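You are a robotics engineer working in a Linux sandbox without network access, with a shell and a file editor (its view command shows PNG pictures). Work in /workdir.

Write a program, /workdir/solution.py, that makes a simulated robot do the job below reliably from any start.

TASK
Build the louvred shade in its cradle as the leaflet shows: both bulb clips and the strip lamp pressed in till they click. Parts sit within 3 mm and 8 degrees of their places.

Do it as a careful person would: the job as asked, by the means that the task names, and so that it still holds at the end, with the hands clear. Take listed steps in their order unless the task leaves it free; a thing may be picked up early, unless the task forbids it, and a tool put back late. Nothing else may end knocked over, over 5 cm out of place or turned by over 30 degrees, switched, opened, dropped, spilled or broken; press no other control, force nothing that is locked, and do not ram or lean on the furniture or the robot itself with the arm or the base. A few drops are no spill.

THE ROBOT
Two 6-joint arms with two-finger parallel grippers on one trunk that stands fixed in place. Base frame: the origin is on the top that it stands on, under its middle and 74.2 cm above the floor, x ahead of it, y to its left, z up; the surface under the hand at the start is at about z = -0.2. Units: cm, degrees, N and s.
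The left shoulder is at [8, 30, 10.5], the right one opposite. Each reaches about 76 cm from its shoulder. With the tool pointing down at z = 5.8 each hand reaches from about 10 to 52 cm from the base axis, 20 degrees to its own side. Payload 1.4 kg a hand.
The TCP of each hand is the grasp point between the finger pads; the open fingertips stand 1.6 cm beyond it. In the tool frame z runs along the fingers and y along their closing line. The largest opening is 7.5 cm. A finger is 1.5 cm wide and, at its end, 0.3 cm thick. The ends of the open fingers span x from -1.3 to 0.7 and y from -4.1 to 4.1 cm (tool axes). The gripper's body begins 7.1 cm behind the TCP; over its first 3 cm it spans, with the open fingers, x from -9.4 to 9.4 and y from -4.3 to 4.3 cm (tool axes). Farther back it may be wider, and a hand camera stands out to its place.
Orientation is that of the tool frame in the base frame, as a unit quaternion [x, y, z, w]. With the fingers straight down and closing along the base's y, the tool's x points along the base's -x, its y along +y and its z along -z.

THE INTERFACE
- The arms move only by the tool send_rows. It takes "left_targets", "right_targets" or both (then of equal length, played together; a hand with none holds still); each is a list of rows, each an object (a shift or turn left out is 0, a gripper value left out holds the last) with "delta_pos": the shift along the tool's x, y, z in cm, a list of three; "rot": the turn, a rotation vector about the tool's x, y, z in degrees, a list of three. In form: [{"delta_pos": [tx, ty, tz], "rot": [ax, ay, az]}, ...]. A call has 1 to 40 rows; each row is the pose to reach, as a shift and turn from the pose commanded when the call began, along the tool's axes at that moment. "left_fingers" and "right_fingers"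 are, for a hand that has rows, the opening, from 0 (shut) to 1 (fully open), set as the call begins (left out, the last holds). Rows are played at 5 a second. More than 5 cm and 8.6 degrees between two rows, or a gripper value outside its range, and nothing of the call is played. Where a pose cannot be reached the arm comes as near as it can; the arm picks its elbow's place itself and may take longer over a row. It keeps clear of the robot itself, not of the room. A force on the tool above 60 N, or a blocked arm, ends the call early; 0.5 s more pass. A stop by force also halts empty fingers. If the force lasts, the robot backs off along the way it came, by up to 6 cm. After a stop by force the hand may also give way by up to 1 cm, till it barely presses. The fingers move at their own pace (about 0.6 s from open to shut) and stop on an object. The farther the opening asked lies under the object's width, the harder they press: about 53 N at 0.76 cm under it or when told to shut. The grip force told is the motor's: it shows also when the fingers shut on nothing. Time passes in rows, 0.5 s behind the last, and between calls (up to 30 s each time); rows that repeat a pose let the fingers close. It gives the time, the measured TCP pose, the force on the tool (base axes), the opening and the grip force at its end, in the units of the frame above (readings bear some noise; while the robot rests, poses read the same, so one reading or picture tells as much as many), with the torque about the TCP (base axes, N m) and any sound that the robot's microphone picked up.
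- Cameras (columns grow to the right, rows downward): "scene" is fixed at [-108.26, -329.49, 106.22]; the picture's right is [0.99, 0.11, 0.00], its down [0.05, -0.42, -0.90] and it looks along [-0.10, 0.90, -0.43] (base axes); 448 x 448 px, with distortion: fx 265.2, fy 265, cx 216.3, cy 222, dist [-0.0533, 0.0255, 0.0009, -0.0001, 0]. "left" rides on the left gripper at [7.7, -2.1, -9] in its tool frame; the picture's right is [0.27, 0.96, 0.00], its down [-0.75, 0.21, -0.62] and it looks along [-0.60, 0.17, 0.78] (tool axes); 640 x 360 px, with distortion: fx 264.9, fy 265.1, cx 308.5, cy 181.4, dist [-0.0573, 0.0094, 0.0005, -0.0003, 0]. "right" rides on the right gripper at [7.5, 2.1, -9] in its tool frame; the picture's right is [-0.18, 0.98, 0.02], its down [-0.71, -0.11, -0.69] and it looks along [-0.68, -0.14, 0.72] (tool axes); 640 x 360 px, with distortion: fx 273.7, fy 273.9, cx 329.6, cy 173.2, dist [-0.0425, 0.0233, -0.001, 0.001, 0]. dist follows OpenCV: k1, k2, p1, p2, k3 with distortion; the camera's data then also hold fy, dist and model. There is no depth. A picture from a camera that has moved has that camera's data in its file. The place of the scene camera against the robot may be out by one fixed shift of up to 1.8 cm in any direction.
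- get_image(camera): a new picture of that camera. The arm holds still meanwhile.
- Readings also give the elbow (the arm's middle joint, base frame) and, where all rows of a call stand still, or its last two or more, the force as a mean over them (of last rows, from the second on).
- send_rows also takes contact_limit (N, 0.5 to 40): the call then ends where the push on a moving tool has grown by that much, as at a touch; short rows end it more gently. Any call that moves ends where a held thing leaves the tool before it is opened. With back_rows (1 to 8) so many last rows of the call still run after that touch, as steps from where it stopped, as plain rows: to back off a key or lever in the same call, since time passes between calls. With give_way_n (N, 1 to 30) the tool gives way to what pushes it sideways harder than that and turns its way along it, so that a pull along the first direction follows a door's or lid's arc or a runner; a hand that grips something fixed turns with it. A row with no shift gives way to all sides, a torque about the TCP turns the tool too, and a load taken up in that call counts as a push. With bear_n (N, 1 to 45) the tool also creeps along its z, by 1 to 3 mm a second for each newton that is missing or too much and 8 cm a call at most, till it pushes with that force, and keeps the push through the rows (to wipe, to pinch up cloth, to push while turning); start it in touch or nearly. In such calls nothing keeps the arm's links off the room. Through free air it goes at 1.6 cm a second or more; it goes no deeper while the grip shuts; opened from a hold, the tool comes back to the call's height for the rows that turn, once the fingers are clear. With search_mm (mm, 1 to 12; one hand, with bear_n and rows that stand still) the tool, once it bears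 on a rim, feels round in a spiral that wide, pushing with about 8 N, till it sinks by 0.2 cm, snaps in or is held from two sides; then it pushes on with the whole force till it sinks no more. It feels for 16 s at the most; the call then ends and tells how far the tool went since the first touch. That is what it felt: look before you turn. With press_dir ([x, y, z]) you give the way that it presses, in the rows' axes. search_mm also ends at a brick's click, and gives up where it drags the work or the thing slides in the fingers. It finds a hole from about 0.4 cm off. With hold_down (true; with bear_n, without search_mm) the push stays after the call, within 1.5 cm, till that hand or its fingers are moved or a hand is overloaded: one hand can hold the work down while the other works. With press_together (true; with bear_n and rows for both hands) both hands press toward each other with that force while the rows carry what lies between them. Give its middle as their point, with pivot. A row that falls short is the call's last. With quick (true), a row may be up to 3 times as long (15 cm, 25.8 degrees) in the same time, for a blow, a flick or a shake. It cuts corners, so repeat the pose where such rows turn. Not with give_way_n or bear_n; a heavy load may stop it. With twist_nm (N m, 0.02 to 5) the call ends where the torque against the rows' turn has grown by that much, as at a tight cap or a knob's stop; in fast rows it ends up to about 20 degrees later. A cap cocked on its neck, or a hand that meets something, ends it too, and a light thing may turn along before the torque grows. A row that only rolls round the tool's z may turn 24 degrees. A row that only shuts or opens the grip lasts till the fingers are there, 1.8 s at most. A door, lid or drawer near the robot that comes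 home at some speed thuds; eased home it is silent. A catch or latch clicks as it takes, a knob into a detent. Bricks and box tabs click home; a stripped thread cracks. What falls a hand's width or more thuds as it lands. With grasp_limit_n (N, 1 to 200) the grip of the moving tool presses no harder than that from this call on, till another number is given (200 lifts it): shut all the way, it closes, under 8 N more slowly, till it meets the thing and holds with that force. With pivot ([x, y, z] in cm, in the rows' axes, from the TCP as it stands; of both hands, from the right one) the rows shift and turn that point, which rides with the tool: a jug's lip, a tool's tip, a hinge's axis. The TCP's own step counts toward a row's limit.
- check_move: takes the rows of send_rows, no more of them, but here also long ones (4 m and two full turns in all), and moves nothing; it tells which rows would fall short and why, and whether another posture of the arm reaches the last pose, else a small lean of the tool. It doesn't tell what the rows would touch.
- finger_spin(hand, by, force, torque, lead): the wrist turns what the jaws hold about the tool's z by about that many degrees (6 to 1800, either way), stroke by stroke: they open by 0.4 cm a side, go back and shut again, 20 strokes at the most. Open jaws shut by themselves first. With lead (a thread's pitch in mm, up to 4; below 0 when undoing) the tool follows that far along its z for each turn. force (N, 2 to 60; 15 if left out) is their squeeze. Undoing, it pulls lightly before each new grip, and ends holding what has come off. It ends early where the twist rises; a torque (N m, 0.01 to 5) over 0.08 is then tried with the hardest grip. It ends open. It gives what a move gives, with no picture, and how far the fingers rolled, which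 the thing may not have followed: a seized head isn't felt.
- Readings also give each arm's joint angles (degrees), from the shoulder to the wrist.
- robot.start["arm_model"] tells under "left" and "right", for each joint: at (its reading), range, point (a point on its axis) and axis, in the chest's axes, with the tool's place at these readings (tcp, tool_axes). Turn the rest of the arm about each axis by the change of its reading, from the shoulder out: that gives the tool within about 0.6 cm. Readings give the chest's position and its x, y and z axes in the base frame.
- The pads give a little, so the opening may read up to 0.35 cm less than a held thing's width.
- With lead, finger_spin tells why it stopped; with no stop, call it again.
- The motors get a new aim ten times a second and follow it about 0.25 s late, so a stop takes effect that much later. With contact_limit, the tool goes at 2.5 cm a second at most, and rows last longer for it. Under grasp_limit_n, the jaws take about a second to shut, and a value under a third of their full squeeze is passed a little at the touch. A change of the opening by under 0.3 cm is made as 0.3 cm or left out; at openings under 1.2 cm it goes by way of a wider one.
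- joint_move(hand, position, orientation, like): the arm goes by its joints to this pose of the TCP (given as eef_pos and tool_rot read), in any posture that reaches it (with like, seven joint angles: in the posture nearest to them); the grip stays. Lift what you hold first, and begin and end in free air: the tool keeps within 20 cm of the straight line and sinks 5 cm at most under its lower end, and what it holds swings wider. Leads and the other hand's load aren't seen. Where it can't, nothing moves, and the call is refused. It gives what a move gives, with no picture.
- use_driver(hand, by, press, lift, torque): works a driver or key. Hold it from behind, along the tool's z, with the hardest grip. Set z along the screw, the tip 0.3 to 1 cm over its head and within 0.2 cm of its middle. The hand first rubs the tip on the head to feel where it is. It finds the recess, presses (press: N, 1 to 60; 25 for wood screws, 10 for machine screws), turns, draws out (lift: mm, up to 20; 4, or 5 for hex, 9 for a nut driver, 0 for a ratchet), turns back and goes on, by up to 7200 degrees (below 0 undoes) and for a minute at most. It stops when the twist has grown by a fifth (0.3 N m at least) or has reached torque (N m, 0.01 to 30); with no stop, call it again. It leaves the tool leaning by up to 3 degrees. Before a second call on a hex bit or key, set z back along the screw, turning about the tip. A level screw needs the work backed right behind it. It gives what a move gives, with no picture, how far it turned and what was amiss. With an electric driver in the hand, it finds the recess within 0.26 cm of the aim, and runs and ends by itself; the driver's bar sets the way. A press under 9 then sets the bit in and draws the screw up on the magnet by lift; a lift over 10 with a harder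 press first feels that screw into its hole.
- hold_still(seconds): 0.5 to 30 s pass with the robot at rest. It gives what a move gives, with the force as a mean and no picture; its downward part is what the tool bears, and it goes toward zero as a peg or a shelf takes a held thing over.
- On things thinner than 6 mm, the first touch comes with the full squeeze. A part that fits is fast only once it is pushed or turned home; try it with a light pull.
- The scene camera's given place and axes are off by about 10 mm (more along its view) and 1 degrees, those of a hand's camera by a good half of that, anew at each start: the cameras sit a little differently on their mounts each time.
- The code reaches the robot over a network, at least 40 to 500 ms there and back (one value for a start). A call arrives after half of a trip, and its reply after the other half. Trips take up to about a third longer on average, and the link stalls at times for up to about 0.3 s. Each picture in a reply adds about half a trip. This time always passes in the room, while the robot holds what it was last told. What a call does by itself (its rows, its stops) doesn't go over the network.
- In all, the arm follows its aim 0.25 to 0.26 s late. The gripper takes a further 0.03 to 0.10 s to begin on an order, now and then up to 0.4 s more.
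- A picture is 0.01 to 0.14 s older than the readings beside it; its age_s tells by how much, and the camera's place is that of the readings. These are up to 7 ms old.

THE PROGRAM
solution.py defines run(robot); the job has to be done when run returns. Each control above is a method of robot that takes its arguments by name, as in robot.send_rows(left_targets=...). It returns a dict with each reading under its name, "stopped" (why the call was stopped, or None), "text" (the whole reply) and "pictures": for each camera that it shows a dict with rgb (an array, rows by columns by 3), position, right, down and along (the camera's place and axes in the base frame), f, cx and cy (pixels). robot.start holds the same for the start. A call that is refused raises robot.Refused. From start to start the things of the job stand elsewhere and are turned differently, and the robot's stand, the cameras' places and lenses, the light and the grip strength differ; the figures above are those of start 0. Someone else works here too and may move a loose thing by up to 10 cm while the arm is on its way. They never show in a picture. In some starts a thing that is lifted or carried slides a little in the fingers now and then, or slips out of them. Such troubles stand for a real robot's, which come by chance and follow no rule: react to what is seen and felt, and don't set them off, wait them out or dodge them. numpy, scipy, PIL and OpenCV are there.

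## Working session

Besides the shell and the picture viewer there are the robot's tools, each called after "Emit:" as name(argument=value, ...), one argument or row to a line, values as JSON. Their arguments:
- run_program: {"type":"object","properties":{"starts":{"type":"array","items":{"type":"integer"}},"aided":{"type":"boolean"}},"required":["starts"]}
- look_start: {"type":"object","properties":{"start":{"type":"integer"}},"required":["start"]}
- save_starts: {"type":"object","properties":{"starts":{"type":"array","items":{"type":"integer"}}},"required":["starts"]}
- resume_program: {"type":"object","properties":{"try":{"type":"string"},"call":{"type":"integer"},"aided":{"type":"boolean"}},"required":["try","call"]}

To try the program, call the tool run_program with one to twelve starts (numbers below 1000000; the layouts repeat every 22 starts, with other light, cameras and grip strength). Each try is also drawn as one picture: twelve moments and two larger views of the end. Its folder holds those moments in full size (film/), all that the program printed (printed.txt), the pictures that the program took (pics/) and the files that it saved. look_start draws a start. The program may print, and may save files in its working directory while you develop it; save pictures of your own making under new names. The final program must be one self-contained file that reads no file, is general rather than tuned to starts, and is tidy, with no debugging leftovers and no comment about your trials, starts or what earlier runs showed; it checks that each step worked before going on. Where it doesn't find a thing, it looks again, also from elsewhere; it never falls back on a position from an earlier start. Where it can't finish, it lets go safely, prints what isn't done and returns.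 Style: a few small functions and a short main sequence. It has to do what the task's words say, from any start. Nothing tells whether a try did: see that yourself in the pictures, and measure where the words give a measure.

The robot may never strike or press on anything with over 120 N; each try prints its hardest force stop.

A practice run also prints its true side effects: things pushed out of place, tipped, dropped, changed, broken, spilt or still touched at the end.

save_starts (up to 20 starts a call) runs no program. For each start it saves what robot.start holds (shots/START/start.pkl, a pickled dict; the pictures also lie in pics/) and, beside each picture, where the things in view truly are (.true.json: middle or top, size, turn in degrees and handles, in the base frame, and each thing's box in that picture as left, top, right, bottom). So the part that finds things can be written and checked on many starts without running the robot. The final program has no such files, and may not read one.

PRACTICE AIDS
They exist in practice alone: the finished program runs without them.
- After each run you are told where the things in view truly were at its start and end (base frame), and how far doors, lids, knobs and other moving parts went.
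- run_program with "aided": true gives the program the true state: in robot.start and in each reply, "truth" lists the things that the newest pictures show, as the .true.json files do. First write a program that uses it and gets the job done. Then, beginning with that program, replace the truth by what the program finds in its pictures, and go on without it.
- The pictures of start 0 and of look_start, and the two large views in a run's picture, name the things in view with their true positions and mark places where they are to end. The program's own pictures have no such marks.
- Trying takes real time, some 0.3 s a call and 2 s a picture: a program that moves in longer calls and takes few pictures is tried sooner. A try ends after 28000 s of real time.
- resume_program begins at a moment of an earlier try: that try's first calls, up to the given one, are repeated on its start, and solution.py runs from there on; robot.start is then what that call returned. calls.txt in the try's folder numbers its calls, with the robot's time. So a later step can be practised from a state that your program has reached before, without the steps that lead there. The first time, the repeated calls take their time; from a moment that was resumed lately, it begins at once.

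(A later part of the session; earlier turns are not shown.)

```bash
cd /workdir && ls && ls bak | tail -8 && cmp solution.py bak/solution_043.py && echo same && wc -l src/*.py solution.py && ls runs | tail -14
```

```text
bak
dev
pics
runs
shots
solution.py
src
start0
src_026
src_027
src_031
src_033
src_034
src_037
src_041
src_042
same
    82 src/a_geom.py
   128 src/b_shapes.py
   120 src/c_parts.py
    76 src/d_kin.py
    69 src/e_view.py
   281 src/f_world.py
   215 src/g_arm.py
    80 src/h_calib.py
   258 src/i_find.py
   123 src/j_move.py
    95 src/k_plan.py
   601 src/l_job.py
    13 src/m_main.py
  2115 solution.py
  4256 total
046_start207
046_start227
046_start249
047_start205
047_start220
047_start221
047_start222
047_start223
047_start224
047_start225
047_start226
047_start228
047_start229
047_start230
```

```bash
cd /workdir && cat src/l_job.py
```

```text
# ---------------------------------------------------------------- the job

SURVEY = [(10, -5, 105, 72, 0, 0), (22, -5, 105, 58, 15, 35), (55, 0, 100, 72, 0, 55), (45, -10, 118, 55, -15, 0),
          (35, 5, 95, 75, 20, -35), (75, 8, 88, 85, 38, -90), (55, 12, 84, 80, 30, -80), (35, 6, 90, 85, 38, -100),
          (30, -18, 116, 85, 38, -90), (60, -18, 122, 80, 45, -90), (0, -20, 118, 85, -38, 90),
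          (30, -15, 113, 85, -45, 90), (48, 10, 86, 85, -38, 80), (27, 14, 82, 78, -30, 105), (3, 8, 88, 85, -38, 90)]
FIXED = np.full(6, 0.001)
# How a held part may have crept or slipped, with z along the line of sight. The pads keep it in their plane.
IN_HAND = np.array([[0.1, 0.015, 0.02, 0.12, 1.5, 0.7], [0.4, 0.015, 0.25, 0.12, 8, 0.7]])
SEATED = np.array([0.1, 0.1, 0.05, 0.5, 0.3, 0.4])
TOLERANCE = 0.25

# x, z: a part's place in what carries it. clear, entry, release: the heights above that place at which it
# is clear of everything, has to be lined up, and is let go. dip: how far below the entry it is tried.
# play: the shifts and the turn that the entry allows. clicks: whether it snaps in.
Seat = collections.namedtuple('Seat', 'kind x z clear entry release dip play clicks')
SEATS = [Seat(TROUGH, 0, 1.03, 5, 2.6, 0, 0.8, (0.3, 0.3, 1.5), False),
         Seat(REFLECTOR, 0, 0.3, 6.5, 1.22, 0.75, 0.65, (0.15, 0.15, 0.7), False),
         *[Seat(CLIP, x, 0.4, 6.5, 1.12, 0, 0.8, (0.13, 0.13, 3), True) for x in (-PIN_X, PIN_X)],
         Seat(LAMP, 0, 2.35, 5.8, 1.55, 0, 0.9, (0.25, 0.25, 1.2), True),
         *[Seat(CHEEK, x, 0.4, 6.3, 1.2, 0, 0.85, (0.08, 0.15, 1), False) for x in (-CHEEK_X, CHEEK_X)],
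         *[Seat(LOUVRE, x, 3.9, 4, 1.2, 0, 0.85, (0.065, 0.15, 0.9), False) for x in LOUVRE_XS]]
# Moves that end in the seat: their cost in all, and the kind of goal and the plan of the first.
Way = collections.namedtuple('Way', 'cost stage plan')


def grid(xs, ys, step):
    return box(np.arange(*xs, step), np.arange(*ys, step), [0])


def other_than(goals, T, distance):
    """Those of the goals that lie farther than the distance from the pose T, where 1 cm counts as 4 degrees."""
    return [(cost, G) for cost, G in goals if np.linalg.norm((G - T) * [41, 41, 41, 4]) > distance]


def alike(things, *kinds):
    return [thing for thing in things if thing.kind in kinds]


class Bench:
    """The robot at its bench: what it knows, and how it finds things."""

    def __init__(self, robot):
        self.robot, self.world = robot, World()
        self.arms = [Arm(robot, self.world, side) for side in SIDES]
        self.arms[1].other, self.arms[0].other = self.arms
        self.cradle, self.rack, self.packet = (self.world.add(kind) for kind in (CRADLE, FULL_RACK, PACKET))
        self.parts = [self.world.add(seat.kind) for seat in SEATS]
        self.trough, self.packet.size = self.parts[0], 1
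        self.area, self.spots, self.fitted = grid((12, 56), (-50, 70), 4), None, []

    def fix(self, kind, T):
        body = self.world.add(kind)
        body.size = 1
        self.world.put(body, None, T, FIXED)
        return body

    def look_round(self):
        """Takes pictures with each hand in postures that exercise all its joints."""
        views = [View(side, self.robot.start['pictures'][side], self.world.postures) for side in SIDES]
        for arm in self.arms:
            arm.settle()
            arm.follow([arm.rest])
        for arm in self.arms:
            for i, q in enumerate(SURVEY):
                arm.follow([arm.mirror(q)], gap=FULL_GAP if i < 2 else 3 if i < 4 else 0)
                views.append(arm.look())
            arm.follow([arm.rest])
            arm.model = views[-1]
        return views

    def survey(self):
        """Calibrates the arms and finds the cradle, the room's limits and the parts."""
        world, views = self.world, self.look_round()
        overlaps = calibrate(world, self.arms, views)
        easel = self.fix(EASEL, easel_pose(world, overlaps))
        self.fix(FEET, np.eye(4))
        self.find_cradle(views)
        self.mark_out(easel, overlaps)
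        self.face_cradle()
        views = scan(self.arms, self.area, views, 10)
        chart = self.chart(views, self.area, CRADLE)
        if not self.find(self.rack, views, chart):
            self.seek(self.rack)
        self.unpack_rack(views)
        for body in alike(self.parts, TROUGH, REFLECTOR, LAMP) + [self.packet]:
            self.find(body, views, chart)
        chart = self.chart(views, self.area, CLIP)
        for body in alike(self.parts, CLIP):
            if self.find(body, views, chart) < CERTAIN:
                with contextlib.suppress(Trouble):
                    self.seek(body)

    def chart(self, views, points, kind):
        border = kind.shape.radius / 2 + 3
        return Chart(self.world, views, points.min(0)[:2] - border, points.max(0)[:2] + border,
                     0.3 if kind.shape.radius > 8 else 0.17)

    def find(self, body, views, chart, least=FOUND, hints=(), tumbled=False):
        """Locates the body in the chart. Gives its likeness, or 0 if that is not above least."""
        world, spread = self.world, FLAT if body is self.rack else LOOSE
        guesses = chart.search(body.shape, body.kind.rests, (0.94, 1, 1.06) if body.size else [world.scale])
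        found = choose(world, body, views, [(T, 1) for T in hints] + guesses, spread, least, 7 + len(hints))
        if tumbled and not found:
            guesses = chart.search(body.shape, perches(body.kind), [world.scale])
            found = choose(world, body, views, guesses, TUMBLED, least, 60)
        if found and body.kind is CLIP:    # it looks much the same when turned by quarters
            middle = pose(body.shape.middle * world.scale)
            guesses = [(world.pose(body) @ middle @ turn('x', roll) @ inv(middle), 1) for roll in (90, 180, 270)]
            found = choose(world, body, views, guesses, spread, found) or found
        if found and body in self.parts and lies_flat(world, body):
            world.put(body, None, laid_flat(world, body, world.pose(body)), FLAT)
            world.fit(best_views(world, views, body, 7), [body])
        return found

    def find_cradle(self, views):
        """The cradle gives the kit's scale and the table's height."""
        world, heights = self.world, [shift(z=LEVEL * i) for i in range(-7, 4)]
        for _ in range(3):
            guesses = self.chart(views, self.area, CRADLE).search(CRADLE.shape, heights, (0.94, 0.98, 1.02, 1.06))
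            world.x[0] = guesses[0][1]
            if choose(world, self.cradle, views, guesses, FLAT + [0, 0, 1, 0, 0, 0], FOUND):
                world.ground(self.cradle)
                return world.fit(views, [self.cradle])
            views += scan(self.arms, grid((20, 45), (-20, 36), 4), [], 6)
        raise Trouble('the cradle is not to be seen')

    def mark_out(self, easel, overlaps):
        """Sets the bounds of the work, from the cradle and the leaflet behind it."""
        world, T = self.world, self.world.pose(self.cradle)
        T = T if T[:3, 1] @ world.pose(easel)[:3, 1] > 0 else T @ turn('z', 180)
        yaw = untwist(T if T[:3, 1] @ world.pose(easel)[:3, 1] > 0.99 else world.pose(easel))[5]
        world.put(easel, None, easel_pose(world, overlaps, [yaw], T[:3, 3]), FIXED)
        self.fix(WALL, T @ turn('z', 180) @ shift(x=54))
        area = apply(T, grid((-40, 41), (-30, 27), 4))
        reach = np.min([norm(area - arm.chain.base) for arm in self.arms], 0)
        outside = EASEL.shape.distances(apply(inv(world.pose(easel)), area)).min(1) > 0.5
        self.area, self.spots = area[(area[:, 0] > 6) & (reach < 56) & outside], apply(T, grid((-33, 22), (-21, 5), 3))
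        log('cradle', untwist(T), world.scale, untwist(inv(T) @ world.pose(easel)))

    def face_cradle(self):
        """Turns the wrists in the arms' resting postures so that an idle camera sees the work from the side."""
        world = self.world
        points = apply(world.pose(self.cradle), box(range(-16, 17, 4), (-6, 0, 6), (2, 7, 12)))
        for arm in self.arms:
            options = [arm.mirror([*PARK[:3], 70, 0, roll]) for roll in range(-100, 101, 10)]
            cameras = world.base(arm.side) @ np.array([arm.chain.tool(q) for q in options]) @ world.mount(arm.side)
            arm.rest = options[np.sum(sightings(arm.model, arm.model.edges.free, cameras, points) ** 0.2, 1).argmax()]

    def unpack_rack(self, views):
        """Takes the plates to stand in the rack's slots, unless they are clearly seen to stick out of them."""
        world = self.world
        self.rack.shape = RACK.shape
        for kind, xs in RACK_SLOTS.items():
            for part, x in zip(alike(self.parts, kind), xs):
                T = world.pose(self.rack) @ scaled(shift(x, 0, 0.41), world.scale)
                world.put(part, None, T, [0.1, 0.2, 0.05, 1, 3, 1], T)
        for part in alike(self.parts, *RACK_SLOTS):
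            choose(world, part, views, [(world.pose(part) @ T, 1) for T in (np.eye(4), *slides(part))], LOOSE, CERTAIN)

    def make_room(self):
        """Moves aside the loose parts that the seated trough would hem in."""
        for part, seat in zip(self.parts, SEATS):
            fitting = Fitting(self, part, seat)
            if part.kind in (REFLECTOR, CLIP, LAMP) and not fitting.lost and fitting.is_hemmed_in():
                fitting.persist(aside=True)

    def fit(self, kind):
        """Fits the parts of one kind, each in the seat that suits it best. Toppled plates wait for the others."""
        options = [[Fitting(self, part, seat) for part in alike(self.parts, kind)] for seat in alike(SEATS, kind)]
        efforts = [[fitting.effort() ** 2 for fitting in row] for row in options]
        fittings = [options[i][j] for i, j in zip(*linear_sum_assignment(efforts))]
        for may_wait, fitting in itertools.product((True, False), fittings):
            if fitting not in self.fitted:
                fitting.run(may_wait)

    def inspect(self):
        """Looks the shade over and refits any plate that later work has disturbed."""
        views = self.overview()
        for fitting in [fitting for fitting in self.fitted[::-1] if fitting.error(views) > TOLERANCE]:
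            if not fitting.is_seated():
                self.fitted.remove(fitting)
                if fitting.plate:
                    fitting.run()

    def withdraw(self):
        for arm in self.arms:
            with contextlib.suppress(Trouble, self.robot.Refused):
                park(arm)

    def report(self):
        done = [fitting.part for fitting in self.fitted]
        left = [part.kind.name for part in self.parts if part not in done]
        print('Not fitted: ' + ', '.join(left) if left else 'The shade is built.')

    def overview(self):
        points = apply(self.world.pose(self.cradle), grid((-14, 15), (-4, 5), 4) + [0, 0, 4])
        return scan(self.arms, points, [], 4)

    def seek(self, part, radii=(11, 20), hints=()):
        """Looks for a part within the radii of where it was, then all over the bench. hints are poses to try first."""
        world, regions, views = self.world, [(self.area, FOUND, False)], []
        last = None if part.home is None else world.pose(part)
        if last is not None:
            hints, middle = [T @ S for T in (last, *hints) for S in (np.eye(4), *slides(part))], world.middle(part)
            regions[:0] = [(middle * [1, 1, 0] + grid((-r, r + 1), (-r, r + 1), r / 3), CERTAIN, r < 15) for r in radii]
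        part.parent = part.home = None
        for points, least, tumbled in regions:
            views = scan(self.arms, points, views, 8 if least > FOUND else 20)
            if views and self.find(part, views, self.chart(views, points, part.kind), least, hints, tumbled):
                return
        if last is not None:
            world.put(part, None, last, LOOSE)
        raise Trouble(f'the {part.kind.name} is not to be seen')


class Fitting:
    """Brings one part to its seat, whatever state it is in."""

    def __init__(self, bench, part, seat):
        self.bench, self.world, self.arms, self.part, self.seat = bench, bench.world, bench.arms, part, seat
        self.base = bench.cradle if part is bench.trough else bench.trough
        self.twin, self.plan = np.eye(4), None
        self.lost, self.balked, self.cornered = part.home is None, False, False
        self.random, self.searches, self.slack, self.plate = np.random.default_rng(0), 0, 0, part.kind in RACK_SLOTS
        self.sources, self.stops = [], []    # where the part has been taken up, and where passed on

    @property
    def arm(self):
        return self.plan.arm

    def place(self, height=0., offset=np.zeros(6)):
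        """The part's pose at a height above its seat."""
        at = shift(self.seat.x, 0, self.seat.z + height)
        return self.world.pose(self.base) @ scaled(at, self.world.scale) @ twist(offset) @ self.twin

    def miss(self):
        """The part's shift and turn from its seat, along the trough's axes."""
        return untwist(self.twin @ inv(self.place()) @ self.world.pose(self.part) @ inv(self.twin))

    def offset(self):
        """The shift of the part's middle from its seat, whichever way round it is."""
        return apply(inv(self.place()), self.world.middle(self.part)) - self.part.shape.middle * self.world.scale

    def tool_for(self, T):
        return T @ inv(self.world.pose(self.part)) @ self.arm.tool

    def run(self, may_wait=False):
        """Fits the part. If that fails, it is set down."""
        try:
            if self.persist(may_wait=may_wait):
                self.bench.fitted.append(self)
            elif not may_wait:
                raise Trouble(f'the {self.part.kind.name} would not go in')
        finally:
            if self.part.parent in SIDES:
                self.persist(aside=True)

    def persist(self, aside=False, may_wait=False):
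        """Tries again and again to fit the part, or only to move it aside. Tells whether it worked."""
        for arm in self.arms:
            arm.snags.clear()
        for _ in range(24):
            if may_wait and not (self.lost or self.part.parent) and is_toppled(self.world, self.part):
                break
            try:
                if self.advance(aside):
                    return True
            except (Trouble, self.bench.robot.Refused) as trouble:
                print(f'{self.part.kind.name}: {trouble}')
                log_trouble(trouble)
                self.recover()
        return False

    def recover(self):
        """Notes where it went wrong, and gets a hand that has lost or missed the part clear of it."""
        for arm in self.arms:
            arm.snags.append(arm.tool)
        if self.part.parent in SIDES and not self.holds():
            self.let_go(None)
            self.lost = True

    def holds(self):
        width = self.plan.grip.width
        return self.arm.squeeze > 10 and max(width / 3, width - 0.7) < self.arm.gap < width + 0.15

< truncated lines 287-324 >
... 10, 20, 25) if stage == 1 else (-20, 20)
            rests += [(cost + lean ** 2 / 30, lying(kind.shape, turn(axis, lean) @ rest))
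                      for cost, rest in rests for axis in 'xy' for lean in leans]
        goals = (meeting_places(self.part) if self.plate and stage == 1
                 else resting_places(self.arms, self.part, self.bench.spots, rests))
        for T in self.stops:
            goals = other_than(goals, T, 15)
        return goals

    def effort(self):
        if self.lost:
            return 0
        plan = best_plan(self.arms, self.part, self.world.pose(self.part), self.goals(0), self.seat.clear, self.slack)
        return plan.cost if plan else 150 + norm(self.miss()[:3])

    def way_from(self, T, stages, held=None):
        """The shortest way that brings the part from the pose T to its seat; or None."""
        for stage in range(stages):
            goals, rise, ways = self.goals(stage), 3 if stage else self.seat.clear, []
            for _ in range(8):
                plan = goals and best_plan(self.arms, self.part, T, goals, rise, self.slack, held)
                if not plan:
                    break
                if stage == 0:
                    return Way(plan.cost, 0, plan)
                rest = (self.way_over(plan, plan.goal) if self.plate and stage == 1
                        else self.way_from(laid_flat(self.world, self.part, plan.goal), stage))
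                ways += [Way(plan.cost + rest.cost, stage, plan)] if rest else []
                if rest and rest.cost < 36 * (rest.stage + 1):
                    break
                goals = other_than(goals, plan.goal, 50)
            if ways:
                return min(ways, key=lambda way: way.cost)

    def way_over(self, giving, T):
        """The way to the seat for the other hand, when the part is held out in the pose T; or None."""
        with giving.arm.waiting(giving.arm.solve(T @ giving.grip.pose)[0], giving.grip.width):
            plan = best_plan([giving.arm.other], self.part, T, self.goals(0), self.seat.clear, self.slack)
        return plan and Way(plan.cost, 0, plan)

    def way_aside(self, held=None):
        """A move to any free place, at worst back to where the part was taken up; or None.

        If need be a clip is taken askew, and the shutting fingers may turn it.
        """
        goals, middle = self.goals(2), self.world.middle(self.part)
        for skew in (0, -25, 25) if self.part.kind is CLIP and not held else (0,):
            T = pose(middle) @ turn('z', skew) @ pose(-middle) @ self.world.pose(self.part)
            plan = goals and best_plan(self.arms, self.part, T, goals, 3, self.slack, held)
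            if plan and plan.opening > plan.grip.width + abs(skew) / 25:
                return Way(plan.cost, 2, plan)
        if held and self.slack:
            return Way(0, 2, held._replace(goal=self.sources[-1]))

    def is_hemmed_in(self):
        """Whether it is much easier to move the part aside now than to take it once the trough is seated."""
        world, T, start = self.world, self.world.pose(self.part), self.world.save()
        if apart(self.part.shape, (inv(world.pose(self.bench.cradle)) @ T)[None], CRADLE.shape, 6)[0] > 5:
            return False
        world.put(self.base, None, Fitting(self.bench, self.base, SEATS[0]).place(), FIXED)
        later = self.way_from(T, 3)
        world.restore(start)
        cost = later.plan.cost if later else np.inf
        now = cost > 45 and self.way_aside()
        log('hemmed', self.part.kind.name, cost, now and now.cost)
        return now and now.cost < cost - 20

    def decide(self, aside, held=None):
        """Makes a plan, and gives the stage to which it leads. Once there was none, the fingers may brush things."""
        for self.slack in (0, 0.35)[:1 + self.cornered]:
            way = not aside and self.way_from(self.world.pose(self.part), 3, held) or self.way_aside(held)
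            if way:
                break
        self.lost = not (way or held)
        log('plan', way.stage, way.plan.arm.side, way.plan.cost, way.cost, way.plan.opening, untwist(way.plan.goal), f'cpu {_tm.process_time():.0f}') if way and (not held or way.stage) else 0
        return self.adopt(way)

    def adopt(self, way):
        if not way:
            self.cornered = True
            raise Trouble('there is no way to move it')
        _, stage, self.plan = way
        if stage == 0:
            self.twin = self.twin @ inv(self.place(self.seat.release)) @ self.plan.goal
        return stage

    def sight(self):
        """Looks where the part lies. Tells whether it may be there: it is seen, or hidden, or in a deep shadow."""
        world, part, view = self.world, self.part, self.arm.look()
        spread = FLAT if lies_flat(world, part) else LOOSE / 2
        return (is_hidden(world, view, part) or track(world, [view], part, (spread, 2 * spread))
                or part.shape.radius < 8 and tint(world, [view], part)[1] < 0.45)

    def lose(self, how):
        self.lost = True
        raise Trouble(how)

    def grasp(self):
        """Looks at the part once more and grips it as planned. Fingertips that reach the table bear on it."""
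        world, part, (_, arm, grip, take, opening, _) = self.world, self.part, self.plan
        park(arm.other)
        log_planned = world.pose(part) @ take
        travel(arm, arm.solve(approach(world.pose(part) @ take))[0], opening)
        if not self.sight():
            self.lose('it is not where it was')
        log('seen', untwist(inv(log_planned) @ world.pose(part) @ take))
        arm.glide(approach(world.pose(part) @ take, 2))
        self.sight()
        T = world.pose(part) @ take
        with contextlib.suppress(Trouble):
            push = 4 * (T[2, 3] + FINGER_TIP * T[2, 2] < 0.1)
            arm.glide(approach(T, 1.4), T, push=push, free=False)
            if norm(arm.tool[:3, 3] - T[:3, 3]) > 0.35:
                arm.glide(T, push=push, free=False)
            arm.grip(0)
        if abs(take[:3, 1] @ grip.pose[:3, 1]) < 0.95 and arm.gap > grip.width + 0.5:
            grip = Grip(take, arm.gap, 0)    # taken askew, it has not turned
            self.plan = self.plan._replace(grip=grip)
        slip = untwist(inv(T) @ arm.tool)
        log('grip', slip, arm.gap, grip.width)
        world.put(part, arm.side, arm.tool @ inv(grip.pose @ twist(slip * [1, 0, 1, 0, 1, 0])), FIXED)
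        if not self.holds():
            raise Trouble('the fingers missed it')
        arm.expect_load(1)
        arm.clicks = 0

    def lift(self):
        arm, T = self.arm, self.arm.tool
        self.sources.append(self.world.pose(self.part))
        arm.glide(shift(z=3) @ T)
        log('load', arm.lag[-1])
        if arm.tool[2, 3] < T[2, 3] + 1:
            self.let_go(None)
            self.lose('it is stuck')
        self.watch()

    def watch(self, beside=()):
        """Looks how the part sits in the fingers and, with the other hand too, where the things beside it are."""
        log_before = inv(self.arm.tool) @ self.world.pose(self.part)
        if not self.holds():
            raise Trouble('it has slipped out')
        views = [self.arm.look(), *([self.arm.other.look()] if beside else [])]
        if self.bench.trough in beside:    # it is fitted afresh, since a fit may settle on the wrong side of its slots
            centred = self.bench.fitted[0].place()
            self.world.put(self.base, self.bench.cradle, centred, SEATED, centred)
        track(self.world, views, self.part, IN_HAND, self.arm.tool @ shift(z=0.7) @ turn('y', -33), beside)
        log('in hand', untwist(inv(self.arm.tool) @ self.world.pose(self.part) @ inv(log_before)), *([self.miss(), log_truth(self)] if beside else []))
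        if beside and self.world.support(views, self.base) < 0.1:
            raise Trouble(f'the {self.base.kind.name} is not in its place')

    def set_down(self, T):
        """Puts the part on the table in the pose T. Shutting the fingers above it shows whether it has come along."""
        world, part, arm = self.world, self.part, self.arm
        travel(arm, arm.solve(self.tool_for(shift(z=2.5) @ T))[0])
        self.watch()
        hold = inv(arm.tool) @ world.pose(part)
        arm.glide(self.tool_for(shift(z=0.8) @ T))
        arm.glide(self.tool_for(T), push=3, free=False)
        self.let_go(None)
        world.put(part, None, laid_flat(world, part, world.pose(part)), FLAT)
        seen = self.sight()
        arm.grip(0)
        if self.holds():
            world.put(part, arm.side, arm.tool @ hold, FIXED)
            raise Trouble('it clings to a finger')
        self.lost = not seen or self.balked or hides_its_gap(part, self.sources[-1])

    def hand_over(self, T):
        """Holds the part out in the pose T for the other hand to take. The hand that ends up empty goes away."""
        giving, giver = self.plan, self.arm
        travel(giver, giver.solve(self.tool_for(T))[0])
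        self.watch()
        T = self.world.pose(self.part)
        self.adopt(self.way_over(giving, T))
        log('over', giver.q, self.arm.solve(T @ self.plan.take)[0], self.plan.cost, giving.grip.pose[1, 3], self.plan.take[1, 3])
        try:
            with giver.waiting(giver.q, giver.gap):
                self.grasp()
        except Trouble:
            self.plan, self.lost = giving, False
            self.world.put(self.part, giver.side, T, FIXED)
            raise
        finally:
            with self.arm.waiting(self.arm.q, self.arm.gap):
                self.arm.other.release(1.5)
                park(self.arm.other)

    def let_go(self, parent):
        self.world.put(self.part, parent, self.world.pose(self.part), SEATED)
        self.arm.release(0.55 if self.seat.release and parent else 1.1)

    def insert(self):
        """Brings the part over its seat and tries it there, and a little beside, until it goes home."""
        arm, seat, beside = self.arm, self.seat, list({self.base, self.bench.cradle})
        travel(arm, arm.solve(self.tool_for(self.place(seat.clear)))[0])
        self.watch(beside)
        arm.glide(self.tool_for(self.place(seat.clear - 1)), self.tool_for(self.place(seat.entry + 0.6)))
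        widest = 3, 0.6 if seat.kind is CHEEK else 1.8, 1.8
        for attempt in range(10):
            arm.relax()
            self.watch(beside)
            offset = np.zeros(6)
            offset[[0, 1, 5]] = self.random.uniform(-1, 1, 3) * seat.play * np.minimum(attempt / 3, widest)
            if self.peck(offset) and self.lower(min(0.4 + 0.15 * attempt, 0.95)):
                return
            arm.glide(self.tool_for(self.place(seat.entry + 0.6)))
        self.balked = not self.plate    # a plate would fall over if it were set down for a fresh grip
        raise Trouble('it does not go in')

    def peck(self, offset):
        """Lines the part up with the wrist alone, then dips it with the shoulder alone. Tells whether it went in."""
        arm, seat = self.arm, self.seat
        weight = 1 / np.array([*seat.play[:2], 0.05, 4, 4, seat.play[2]])
        for trial in range(12):
            motions, need = self.motions(self.place(seat.entry, offset) @ inv(self.twin))
            left = need - motions[:, 1] * need[2] / motions[2, 1]
            if norm((left * weight)[[0, 1, 5]]) < 0.35 + trial / 30:
                break
            step = np.zeros(6)
            step[3:] = np.linalg.lstsq(motions[:, [1, 3, 4, 5]] * weight[:, None], need * weight, rcond=None)[0][1:]
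            matters = abs(step) * norm(motions.T * weight)
            arm.nudge(np.clip(step, -3, 3) * (matters > min(0.2, 0.9 * matters.max())))
        log('lined', trial, left, self.miss()[2])
        if seat.kind is CHEEK:    # it is between the walls already, and would spring aside if it leant on them
            arm.relax()
        arm.nudge(np.eye(6)[1] * (need[2] - seat.dip) / motions[2, 1])
        log('peck', self.miss(), log_truth(self))
        return self.miss()[2] < seat.entry * self.world.scale - seat.dip / 2

    def motions(self, goal):
        """How the joints move the part, and how it has to move to the goal: at the height at which it enters."""
        level = shift(z=self.world.scale * (RIM - self.seat.z - self.seat.entry) * self.plate)
        frame = inv(self.world.base(self.arm.side)) @ goal @ level
        motions = np.kron(np.eye(2), frame[:3, :3].T) @ self.arm.chain.screws(self.arm.q, frame[:3, 3])
        return motions, -untwist(inv(goal @ level) @ self.world.pose(self.part) @ inv(self.twin) @ level)

    def lower(self, leeway):
        """Lowers the part that has entered, and presses it if it has to click. Tells whether it is home."""
        arm, seat = self.arm, self.seat
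        with contextlib.suppress(Trouble):
            T = self.place(seat.release, self.miss() * [0.5, 0.5, 0, 0, 0, 1])
            arm.glide(self.tool_for(T), push=0 if seat.release else 3, free=False)
            log('down', self.miss(), log_truth(self))
            for push in (8, 16, 24, 32, 40, 48, 54, 60):
                if seat.clicks and not arm.clicks:
                    arm.play([arm.aim_for(arm.solve(self.tool_for(self.place()))[0], np.zeros(6), push)] * 3)
                    log('press', push, self.miss(), log_truth(self))
        return arm.clicks if seat.clicks else norm(self.miss()[1:3] - [0, seat.release]) < leeway

    def is_seated(self):
        """Looks whether the part is in its seat: from where the hands are, and if in doubt from several sides."""
        if self.seat.clicks or self.error([arm.look() for arm in self.arms]) < TOLERANCE / 2:
            return True
        error = self.error(self.bench.overview())
        self.lost = error > 1
        return error < TOLERANCE

    def error(self, views):
        """How far the part is seen from its place, beyond what its seat allows. It is taken to be where it is seen."""
        world, part, plate = self.world, self.part, self.plate
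        world.put(part, self.base, self.place(), FIXED)
        start, results = world.save(), []
        for spread, blurs in ((SEATED + plate * np.array([0, 0.2, 0.15, 1, 3, 0]), FINE), (LOOSE + 0.5, COARSE)):
            world.restore(start)
            world.loosen(self.base, SEATED * (self.base is self.bench.trough), world.pose(self.base))
            world.loosen(part, spread, world.pose(part))
            world.fit(views, [part, self.base], blurs)
            results.append((world.support(views, part) * 0.7 ** len(results), world.save()))
        support, state = max(results, key=lambda r: r[0])
        world.restore(state)
        off = self.offset()
        log('check', part.kind.name, len(views), np.array([r[0] for r in results]), self.twin[:3, :3] @ off, log_truth(self))
        error = norm(np.maximum(abs(off) - ([0.1, 0, 0] if plate else 0.15), 0)) if support > 0.15 else np.inf
        if error < TOLERANCE and part is not self.bench.trough:
            world.put(part, self.base, self.place(), FIXED)
        return error
```

```bash
cd /workdir && cp -r src bak/src_047 && sed -n 283,328p src/l_job.py; cat dev/l; grep -n -i "reflector" runs/047_start221/log.txt | head -20
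```

```text
    def holds(self):
        width = self.plan.grip.width
        return self.arm.squeeze > 10 and max(width / 3, width - 0.7) < self.arm.gap < width + 0.15

    def advance(self, aside):
        """Finds the part, or takes it and fits it or passes it on for a better grip. Tells whether that was all."""
        if self.lost:
            self.search([] if aside else [self.place()])
            return not (aside or self.seat.clicks) and norm(self.offset()) < 0.6 and self.is_seated()
        if self.part.parent not in SIDES:
            self.decide(aside)
            self.grasp()
            self.lift()
        stage = self.decide(aside or self.balked, self.plan)
        if stage:
            self.stops.append(self.plan.goal)
            (self.hand_over if self.plate and stage == 1 else self.set_down)(self.plan.goal)
            return aside
        self.insert()
        self.let_go(self.base)
        if not self.is_seated():
            raise Trouble('it is not in its seat')
        return True

    def search(self, hints):
        """Looks for the part. Every third search goes all over the bench, lest a look-alike nearby hold the work up."""
        self.searches += 1
        self.bench.seek(self.part, (11, 20) if self.searches % 3 else (), hints + self.sources[-1:])
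        self.lost = self.balked = False

    def goals(self, stage):
        """Where the part may go, as (cost, pose).

        Stage 0: into its seat. 1: upright on the table, or for a plate into the other hand. 2: any way up on the table.
        """
        kind = self.part.kind
        if stage == 0:
            home = self.place(self.seat.release) @ inv(self.twin)
            return [(40 * abs(twin[2, 1]), home @ twin) for twin in kind.twins]
        rests = [(50 * (rest[2, 2] < -0.5), rest) for rest in kind.rests[:1 if kind is LAMP or stage == 1 else None]]
        if kind is CLIP:    # the hand can't turn it by a quarter, but from a lean it tips into its rest
            leans = (-25, -20, -10, 10, 20, 25) if stage == 1 else (-20, 20)
            rests += [(cost + lean ** 2 / 30, lying(kind.shape, turn(axis, lean) @ rest))
                      for cost, rest in rests for axis in 'xy' for lean in leans]
        goals = (meeting_places(self.part) if self.plate and stage == 1
                 else resting_places(self.arms, self.part, self.bench.spots, rests))
#!/bin/bash
# l run from to [grep -v pattern]
awk -v a=$2 -v b=$3 '$1>=a && $1<=b' /workdir/runs/$1/log.txt | grep -v "head pan" | grep -Ev "${4:-XXXX}" | uniq | head -${5:-60} | cut -c1-170 | sed 's/-0\.00/0/g; s/0\.00/0/g; s/-0\.0\b/0/g; s/\b0\.0\b/0/g; s/\b0\./\./g; s/ \[\]//; s/\[0 0 0 0 0 0\]/=/'
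14:66 find reflector 0.73 0.27 [19.57 -1.68 0.73]
56:111 === 1 reflector cpu 88
58:115   view reflector [0.60 0.56 0.52] []
60:117   view reflector [0.58 0.54 0.50] []
63:121   view reflector [0.29 0.58 0.54] []
65:124   view reflector [0.53 0.51 0.46] [0.59 0.62 0.44] [0.46 0.41 0.23]
67:128   view reflector [0.61 0.58 0.53] [0.59 0.45 0.62] [0.61 0.41 0.23]
72:156 check reflector 2 [0.11 0.06] [-0.06 -0.31 -0.04] T(0.08 -0.12 3.80 y0 t0)
74:168 check reflector 4 [0.36 0.20] [0.00 0.16 -0.08] T(-6.85 5.59 19.01 y43 t43)
329:586 check reflector 4 [0.28 0.23] [-0.06 0.17 -0.27] 
```

```bash
cd /workdir && cat src/g_arm.py; cat src/m_main.py
```

```text
# ---------------------------------------------------------------- driving the soft joints

# Why joints trail their aims: the friction and the bias of each (degrees), friction per unit of torque,
# the share of the arm's weight that the motors misjudge, and the load in the hand (N).
LAG_MEAN = np.r_[0.4, 0.25, 0.3, 0.7, 0.68, 0.8, [0] * 6, 0.195, -0.045, 0]
LAG_SPREAD = np.r_[[0.12] * 6, [0.1] * 6, 0.04, 0.03, 0]
LAG_DRIFT = np.r_[[0.01] * 6, [0.025] * 6, 0, 0, 0]
FULL_GAP = 7.5
PARK = (-10, -25, 120, 78, 0, 0)


def approach(T, distance=4.):
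    """The tool pose, above and behind T in the plane between the pads, from which the hand looks and goes in."""
    return T @ shift(T[2, 0] * distance / 2, 0, (T[2, 2] - 1) * distance / 2)


def rigid(position, axes):
    return pose(position, Rotation.from_matrix(np.transpose(axes)).as_matrix())


class Arm:
    """Moves one arm through true joint angles, aiming ahead by what friction, load and misreading take."""

    def __init__(self, robot, world, side):
        self.robot, self.world, self.side, self.chain = robot, world, side, world.chains[side]
        self.aim = self.chain.read(robot.start)
        self.lag, self.lag_doubt = LAG_MEAN.copy(), np.diag(LAG_SPREAD ** 2)
        self.white, self.clicks, self.other, self.model, self.rest = 1, 0, None, None, self.mirror(PARK)
        self.snags, self.barred = [], []    # tool poses where things went wrong, and aims that the robot declined
        self.post = None
        self.take_in(robot.start)
        picture = robot.start['pictures'][side]
        camera = rigid(picture['position'], [picture[axis] for axis in ('right', 'down', 'along')])
        world.mounts[side] = inv(self.chain.tool(self.aim)) @ camera

    def take_in(self, reply):
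        """Notes the readings and sounds of a reply."""
        self.reply, self.reading, self.gap = reply, self.chain.read(reply), reply[self.side + '_finger_gap']
        if reply.get('stopped'):
            self.aim = self.reading
        self.squeeze = reply[self.side + '_grip_force']
        self.torque = self.chain.weight(self.reading) - STIFFNESS * (self.aim - self.reading)
        self.clicks += len(re.findall('snap|click', ' '.join(re.findall('heard:.*', reply['text']))))
        self.world.note({**self.world.postures, self.side: (self.reading, self.torque, self.gap)})

    @property
    def q(self):
        return self.reading + self.world.misreading(self.side, self.torque)

    @property
    def tool(self):
        return self.world.pose(self.side)

    @property
    def held(self):
        return next((body for body in self.world.bodies if body.parent == self.side), None)

    @contextlib.contextmanager
    def waiting(self, q, gap):
        """While this lasts, the arm is not parked but stands in the other's way, with these joint angles."""
        self.post = [q], gap
        try:
            yield
        finally:
            self.post = None

    def mirror(self, q):
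        """The right arm's joint angles q, for this arm."""
        return np.array(q, float) * [self.chain.sign, 1, 1, 1, self.chain.sign, self.chain.sign]

    def solve(self, T):
        """Joint angles for tool poses, and the degrees that they keep off the limits; below 0 where the tool leans."""
        error = self.world.misreading(self.side, 0)
        q, lean = self.chain.solve(inv(self.world.base(self.side)) @ T, error)
        room = np.minimum(q - error - LOWEST, HIGHEST + error - q).min(-1)
        barred = np.any([room < -1] + [abs(q - error - aim).max(-1) < 7 for aim in self.barred], 0)
        return q, np.where(barred, -99, np.where(lean > 0, -lean, np.maximum(room, 0)))

    def trailing(self, q, way, push=0):
        """How far each joint (rows) trails its aim per unit of each cause, when it slides in the sense `way`."""
        weight = self.chain.weight(q)
        lever = np.degrees(self.chain.screws(q, self.chain.tool(q)[:3, 3])[2]) / 100
        torques = np.c_[way * abs(weight + (push - self.lag[-1]) * lever), weight, lever]
        return np.c_[np.diag(way), np.eye(6), torques / STIFFNESS[:, None]]

    def aim_for(self, q, way, push=0):
        """What to command so that the joints slide to q in the sense `way`, bearing down with push (N)."""
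        causes = self.trailing(q, way, push)
        lead = causes @ self.lag - causes[:, -1] * push
        aim = q - self.world.misreading(self.side, STIFFNESS * (causes[:, -2] - lead)) + lead
        return np.clip(aim, LOWEST - 1.5, HIGHEST + 1.5)

    def learn(self, way):
        """Improves the causes of the lag from where the joints have come to rest."""
        causes = self.trailing(self.q, way)
        miss = self.aim - self.reading - causes @ self.lag
        noise = np.where(abs(way) == 1, 0.12 ** 2 + miss ** 2 / 4, 1e6)
        gain = np.linalg.solve(causes @ self.lag_doubt @ causes.T + np.diag(noise), causes @ self.lag_doubt).T
        self.lag = self.lag + gain @ miss
        self.lag_doubt = self.lag_doubt - gain @ causes @ self.lag_doubt + np.diag(LAG_DRIFT ** 2)

    def expect_load(self, newtons):
        self.lag[-1], self.lag_doubt[-1], self.lag_doubt[:, -1] = newtons, 0, 0
        self.lag_doubt[-1, -1] = newtons

    def follow(self, path, push=0, gap=None, free=True):
        """Passes through the joint angles of path, eases to a halt and bears down with push."""
        path, way, aims = [self.q, *path], np.zeros(6), []
        while abs(path[-1] - path[-2]).max() > 1.5:
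            step = path[-1] - path[-2]
            path.insert(-1, path[-1] - step * min(0.35, 7 / abs(step).max()))
        for last, q in zip(path, path[1:]):
            way = np.clip(way + (q - last) / 0.06, -1, 1)
            aims += [self.aim_for(at, way) for at in ([q] if aims else [last, q])]
        self.play(aims + [self.aim_for(q, way, push)] * 2, gap)
        if free:
            self.learn(way)

    def glide(self, *poses, **how):
        """Moves the tool along straight lines through the poses, slowing down towards each."""
        line = [self.tool]
        for T in poses:
            start, move = line[-1], untwist(inv(line[-1]) @ T)
            shares = np.sin(np.linspace(0, np.pi / 2, int(norm(move[:3]) + norm(move[3:]) / 5) + 3)[1:])
            line += [start @ twist(move * share) for share in shares]
        path, room = self.solve(np.array(line[1:]))
        if room[-1] < -20:
            raise Trouble('the place is out of reach')
        self.follow(path, **how)

    def nudge(self, step):
        """Turns some joints a little and slackens them again. Friction keeps the others exactly where they are."""
        way, idle = np.sign(step), self.aim_for(self.q, np.zeros(6))
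        slack = self.aim_for(self.q, way) - idle - 0.1 * way
        start = np.clip(self.aim, idle - 1.3, idle + 1.3)    # a joint that is held back must not wind up
        self.play([start + slack + share * step for share in (0, 0.5, 0.8, 1, 1, 1)] + [start + step])

    def relax(self):
        self.follow([self.q], free=False)

    def grip(self, gap):
        self.play([self.aim] * 4, gap)

    def release(self, by):
        """Opens the fingers by that much and draws them back. Where they spread against walls, they ease off first."""
        self.expect_load(0)
        wide = min(self.gap + by, FULL_GAP - 0.1)
        for _ in range(4):
            with contextlib.suppress(Trouble):
                self.relax()
                self.grip(wide)
                if self.gap < wide - 0.12:
                    self.grip(self.gap - 0.3)
            if self.squeeze < 1:
                break
            with contextlib.suppress(Trouble):
                self.glide(shift(z=0.25) @ self.tool, free=False)
        self.back_off()

    def back_off(self):
        away = approach(self.tool)
        for _ in range(3):
            with contextlib.suppress(Trouble):
                return self.glide(away, free=False)

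    def play(self, aims, gap=None):
        """Sends the aims as rows. It is trouble if the robot stops the call."""
        steps = [self.aim]
        for aim in aims:
            count = int(np.abs(aim - steps[-1]).max() / 7) + 1
            while not self.fits_rows(np.linspace(steps[-1], aim, count + 1)):
                count += 1 + count // 4
            steps += list(np.linspace(steps[-1], aim, count + 1)[1:])
        fingers = {} if gap is None else {self.side + '_fingers': float(np.clip(gap / FULL_GAP, 0, 1))}
        for i in range(1, len(steps), 40):
            back = inv(self.chain.tool(self.aim))
            moves = [untwist(back @ self.chain.tool(q)).tolist() for q in steps[i:i + 40]]
            rows = [{'delta_pos': move[:3], 'rot': move[3:]} for move in moves]
            reply = self.robot.send_rows(**{self.side + '_targets': rows}, **fingers)
            self.aim = steps[i:i + 40][-1]
            self.take_in(reply)
            if reply['stopped']:
                self.other.take_in(reply)
                raise Trouble(reply['stopped'])
            if 'out of reach' in reply['text']:
                self.settle()
                if abs(self.aim - steps[-1]).max() > 3:
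                    self.barred.append(steps[-1])
                    raise Trouble('the arm fell short')

    def fits_rows(self, aims):
        poses = [self.chain.tool(q) for q in aims]
        moves = [inv(a) @ b for a, b in zip(poses, poses[1:])]
        return all(norm(T[:3, 3]) < 4.5 and np.trace(T) > 2 + 2 * np.cos(np.radians(8.2)) for T in moves)

    def settle(self):
        """Rows are relative to the last command, so this gives the arm a known one: where it stands.

        Too close to the robot's body that is refused, and the hand has to move up and away first.
        """
        for ahead in range(4):
            self.aim = np.clip(self.reading, LOWEST, HIGHEST)
            T = self.chain.tool(self.aim)
            with contextlib.suppress(self.robot.Refused):
                return self.take_in(self.robot.joint_move(
                    hand=self.side, position=T[:3, 3].tolist(), like=self.reply[self.side + '_joint angles'],
                    orientation=Rotation.from_matrix(T[:3, :3]).as_quat().tolist()))
            rows = [{'delta_pos': ([ahead, 0, 2.5] @ T[:3, :3]).tolist()}] * 3
            self.take_in(self.robot.send_rows(**{self.side + '_targets': rows}))

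    def look(self):
        picture = self.robot.get_image(camera=self.side)['pictures'][self.side]
        return View(self.side, picture, self.world.postures, self.white)


def run(robot):
    bench = Bench(robot)
    try:
        bench.survey()
        bench.make_room()
        for kind in (TROUGH, REFLECTOR, CLIP, LAMP, CHEEK, LOUVRE):
            bench.fit(kind)
        bench.inspect()
    except Exception as trouble:    # whatever it is, the hands still have to get clear
        print(f'Stopped, because {trouble}.')
        log(_tb.format_exc())
    bench.withdraw()
    bench.report()
```

```bash
cd /workdir && dev/l 047_start221 111 175; echo; sed -n '/=== 1 /,/=== 2 /p' runs/047_start229/log.txt | cut -c1-170; ls runs/047_start221 | head -30; cat dev/v.py | head -40
```

```text
111 check trough 2 [.39 .27] [.10 .05 .09] T[37.3, -1.9, 3.2] 96.0 0
111 === 1 reflector cpu 88
111 plan 0 right 32.90 32.90 6.62 [36.77 -1.82 2.02 .4 .1 95.5] cpu 89
115   view reflector [.60 .56 .52]
115 seen [0 .01 0 0 0 0]
117   view reflector [.58 .54 .50]
119 grip [.01 .01 .10 -.1 .5 .1] 4.46 4.62
120 load .54
121   view reflector [.29 .58 .54]
121 in hand [.03 -.03 -.02 .5 .1 -.6]
124   view reflector [.53 .51 .46] [.59 .62 .44] [.46 .41 .23]
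124 in hand = [.17 .10 6.16 -.2 .3 -.4] T(.22 .07 6.10 y0 t1)
128   view reflector [.61 .58 .53] [.59 .45 .62] [.61 .41 .23]
128 in hand = [.07 -.02 1.66 -.4 -.2 .1] T(0 0 1.70 y0 t0)
135 lined 7 [.05 .03 0 1.0 .1 0] 1.68
136 peck [.06 -.06 .76 -1.5 -.3 0] T(-.01 -.10 .70 y0 t1)
137 down [.20 .01 .64 -.2 -.2 -.3] T(.09 -.11 .60 y0 t0)
156 check reflector 2 [.11 .06] [-.06 -.31 -.04] T(.08 -.12 3.80 y0 t0)
156 scan 4 [1.59 2.50 3.49]
168 check reflector 4 [.36 .20] [0 .16 -.08] T(-6.85 5.59 19.01 y43 t43)
168 === 2 clip cpu 91
168 plan 1 left 40.38 54.08 4.56 [16.47 -6.91 .14 13.1 3.5 -149.5] cpu 92
172   view clip [.51 .48 .44]
172 seen [-.01 -.01 .01 -.2 0 -.3]
174   view clip [.45 .41 .37]

95 === 1 reflector cpu 71
95 plan 0 right 25.35 25.35 7.12 [32.40 -4.03 2.24 0.2 -0.0 94.8] cpu 71
99   view reflector [0.59 0.55 0.51] []
99 seen [0.03 -0.01 -0.00 0.0 0.0 0.0]
101   view reflector [0.58 0.54 0.50] []
103 grip [0.13 0.10 -0.01 0.0 0.2 0.1] 4.97 5.12
104 load 0.96
105   view reflector [0.43 0.50 0.47] []
105 in hand [0.05 -0.02 -0.00 0.1 -0.0 -0.1]
108   view reflector [0.51 0.53 0.49] [0.54 0.60 0.46] [0.56 0.42 0.29]
108 in hand [0.01 0.01 -0.02 0.2 0.0 -0.0] [0.66 0.26 6.86 -0.0 -0.6 -0.6] T(0.61 0.19 6.78 y-1 t1)
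112   view reflector [0.52 0.51 0.48] [0.44 0.44 0.59] [0.58 0.42 0.26]
112 in hand [0.00 0.00 -0.00 0.0 0.0 -0.0] [0.17 0.08 1.81 -0.2 -0.2 -0.1] T(0.11 0.09 1.78 y0 t0)
114 lined 2 [0.02 0.01 0.00 1.0 -0.0 0.1] 1.83
115 peck [0.17 -0.10 0.81 -1.6 -0.5 -0.3] T(-0.01 -0.11 0.68 y0 t2)
116 down [0.16 -0.13 0.64 -0.4 -0.1 -0.3] T(0.09 -0.12 0.48 y0 t0)
135 check reflector 2 [0.13 0.21] [0.37 0.17 2.31] T(0.28 -0.21 3.59 y0 t1)
135 scan 4 [1.78 2.28 3.06]
136   TEXT stopped in row 8 (right hand): the held thing left the tool; the commanded pose is now the measured one
143 check reflector 3 [0.27 0.18] [-0.01 0.16 -0.10] T(18.45 0.18 1.88 y-5 t2)
143 === 2 clip cpu 74
calls.txt
ck0_85.pkl
ck10_470.pkl
ck11_510.pkl
ck12_541.pkl
ck1_111.pkl
ck2_168.pkl
ck3_215.pkl
ck4_265.pkl
ck5_294.pkl
ck6_327.pkl
ck7_354.pkl
ck8_389.pkl
ck9_418.pkl
ctl.pkl
film
film.png
log.pkl
log.txt
looks.pkl
pics
printed.txt
solution.py
survey.pkl
"""v.py run n n n ... [z=1] [cols=3] [raw=1] [crop=x,y,w,h]"""
exec(open('/workdir/dev/core.py').read())
o=dict(z=1,cols=3,raw=0,crop=None); ims=[]; lab=[]
for a in sys.argv[1:]:
    if '=' in a: o[a.split('=')[0]]=eval(a.split('=')[1])
for a in sys.argv[1:]:
    if '=' in a: continue
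    if '_' in a: R=Run(a); continue
    n=int(a); z=o['z']
    if n in R.looks and not o['raw']:
        W,v,b,bs=R.look(n); im=overlay(W,v,[b]+bs,z)
    else: im=cv2.resize(bright(R.pic(n)['rgb']),None,fx=z,fy=z,interpolation=cv2.INTER_CUBIC if z>1 else cv2.INTER_AREA)
    im=im[::-1,::-1]
    if o['crop']: x,y,w,h=[int(c*z) for c in o['crop']]; im=im[y:y+h,x:x+w]
    ims.append(im); lab.append(n)
montage(ims,'/workdir/pics/m.png',o['cols'],1,lab,flip=False)
```

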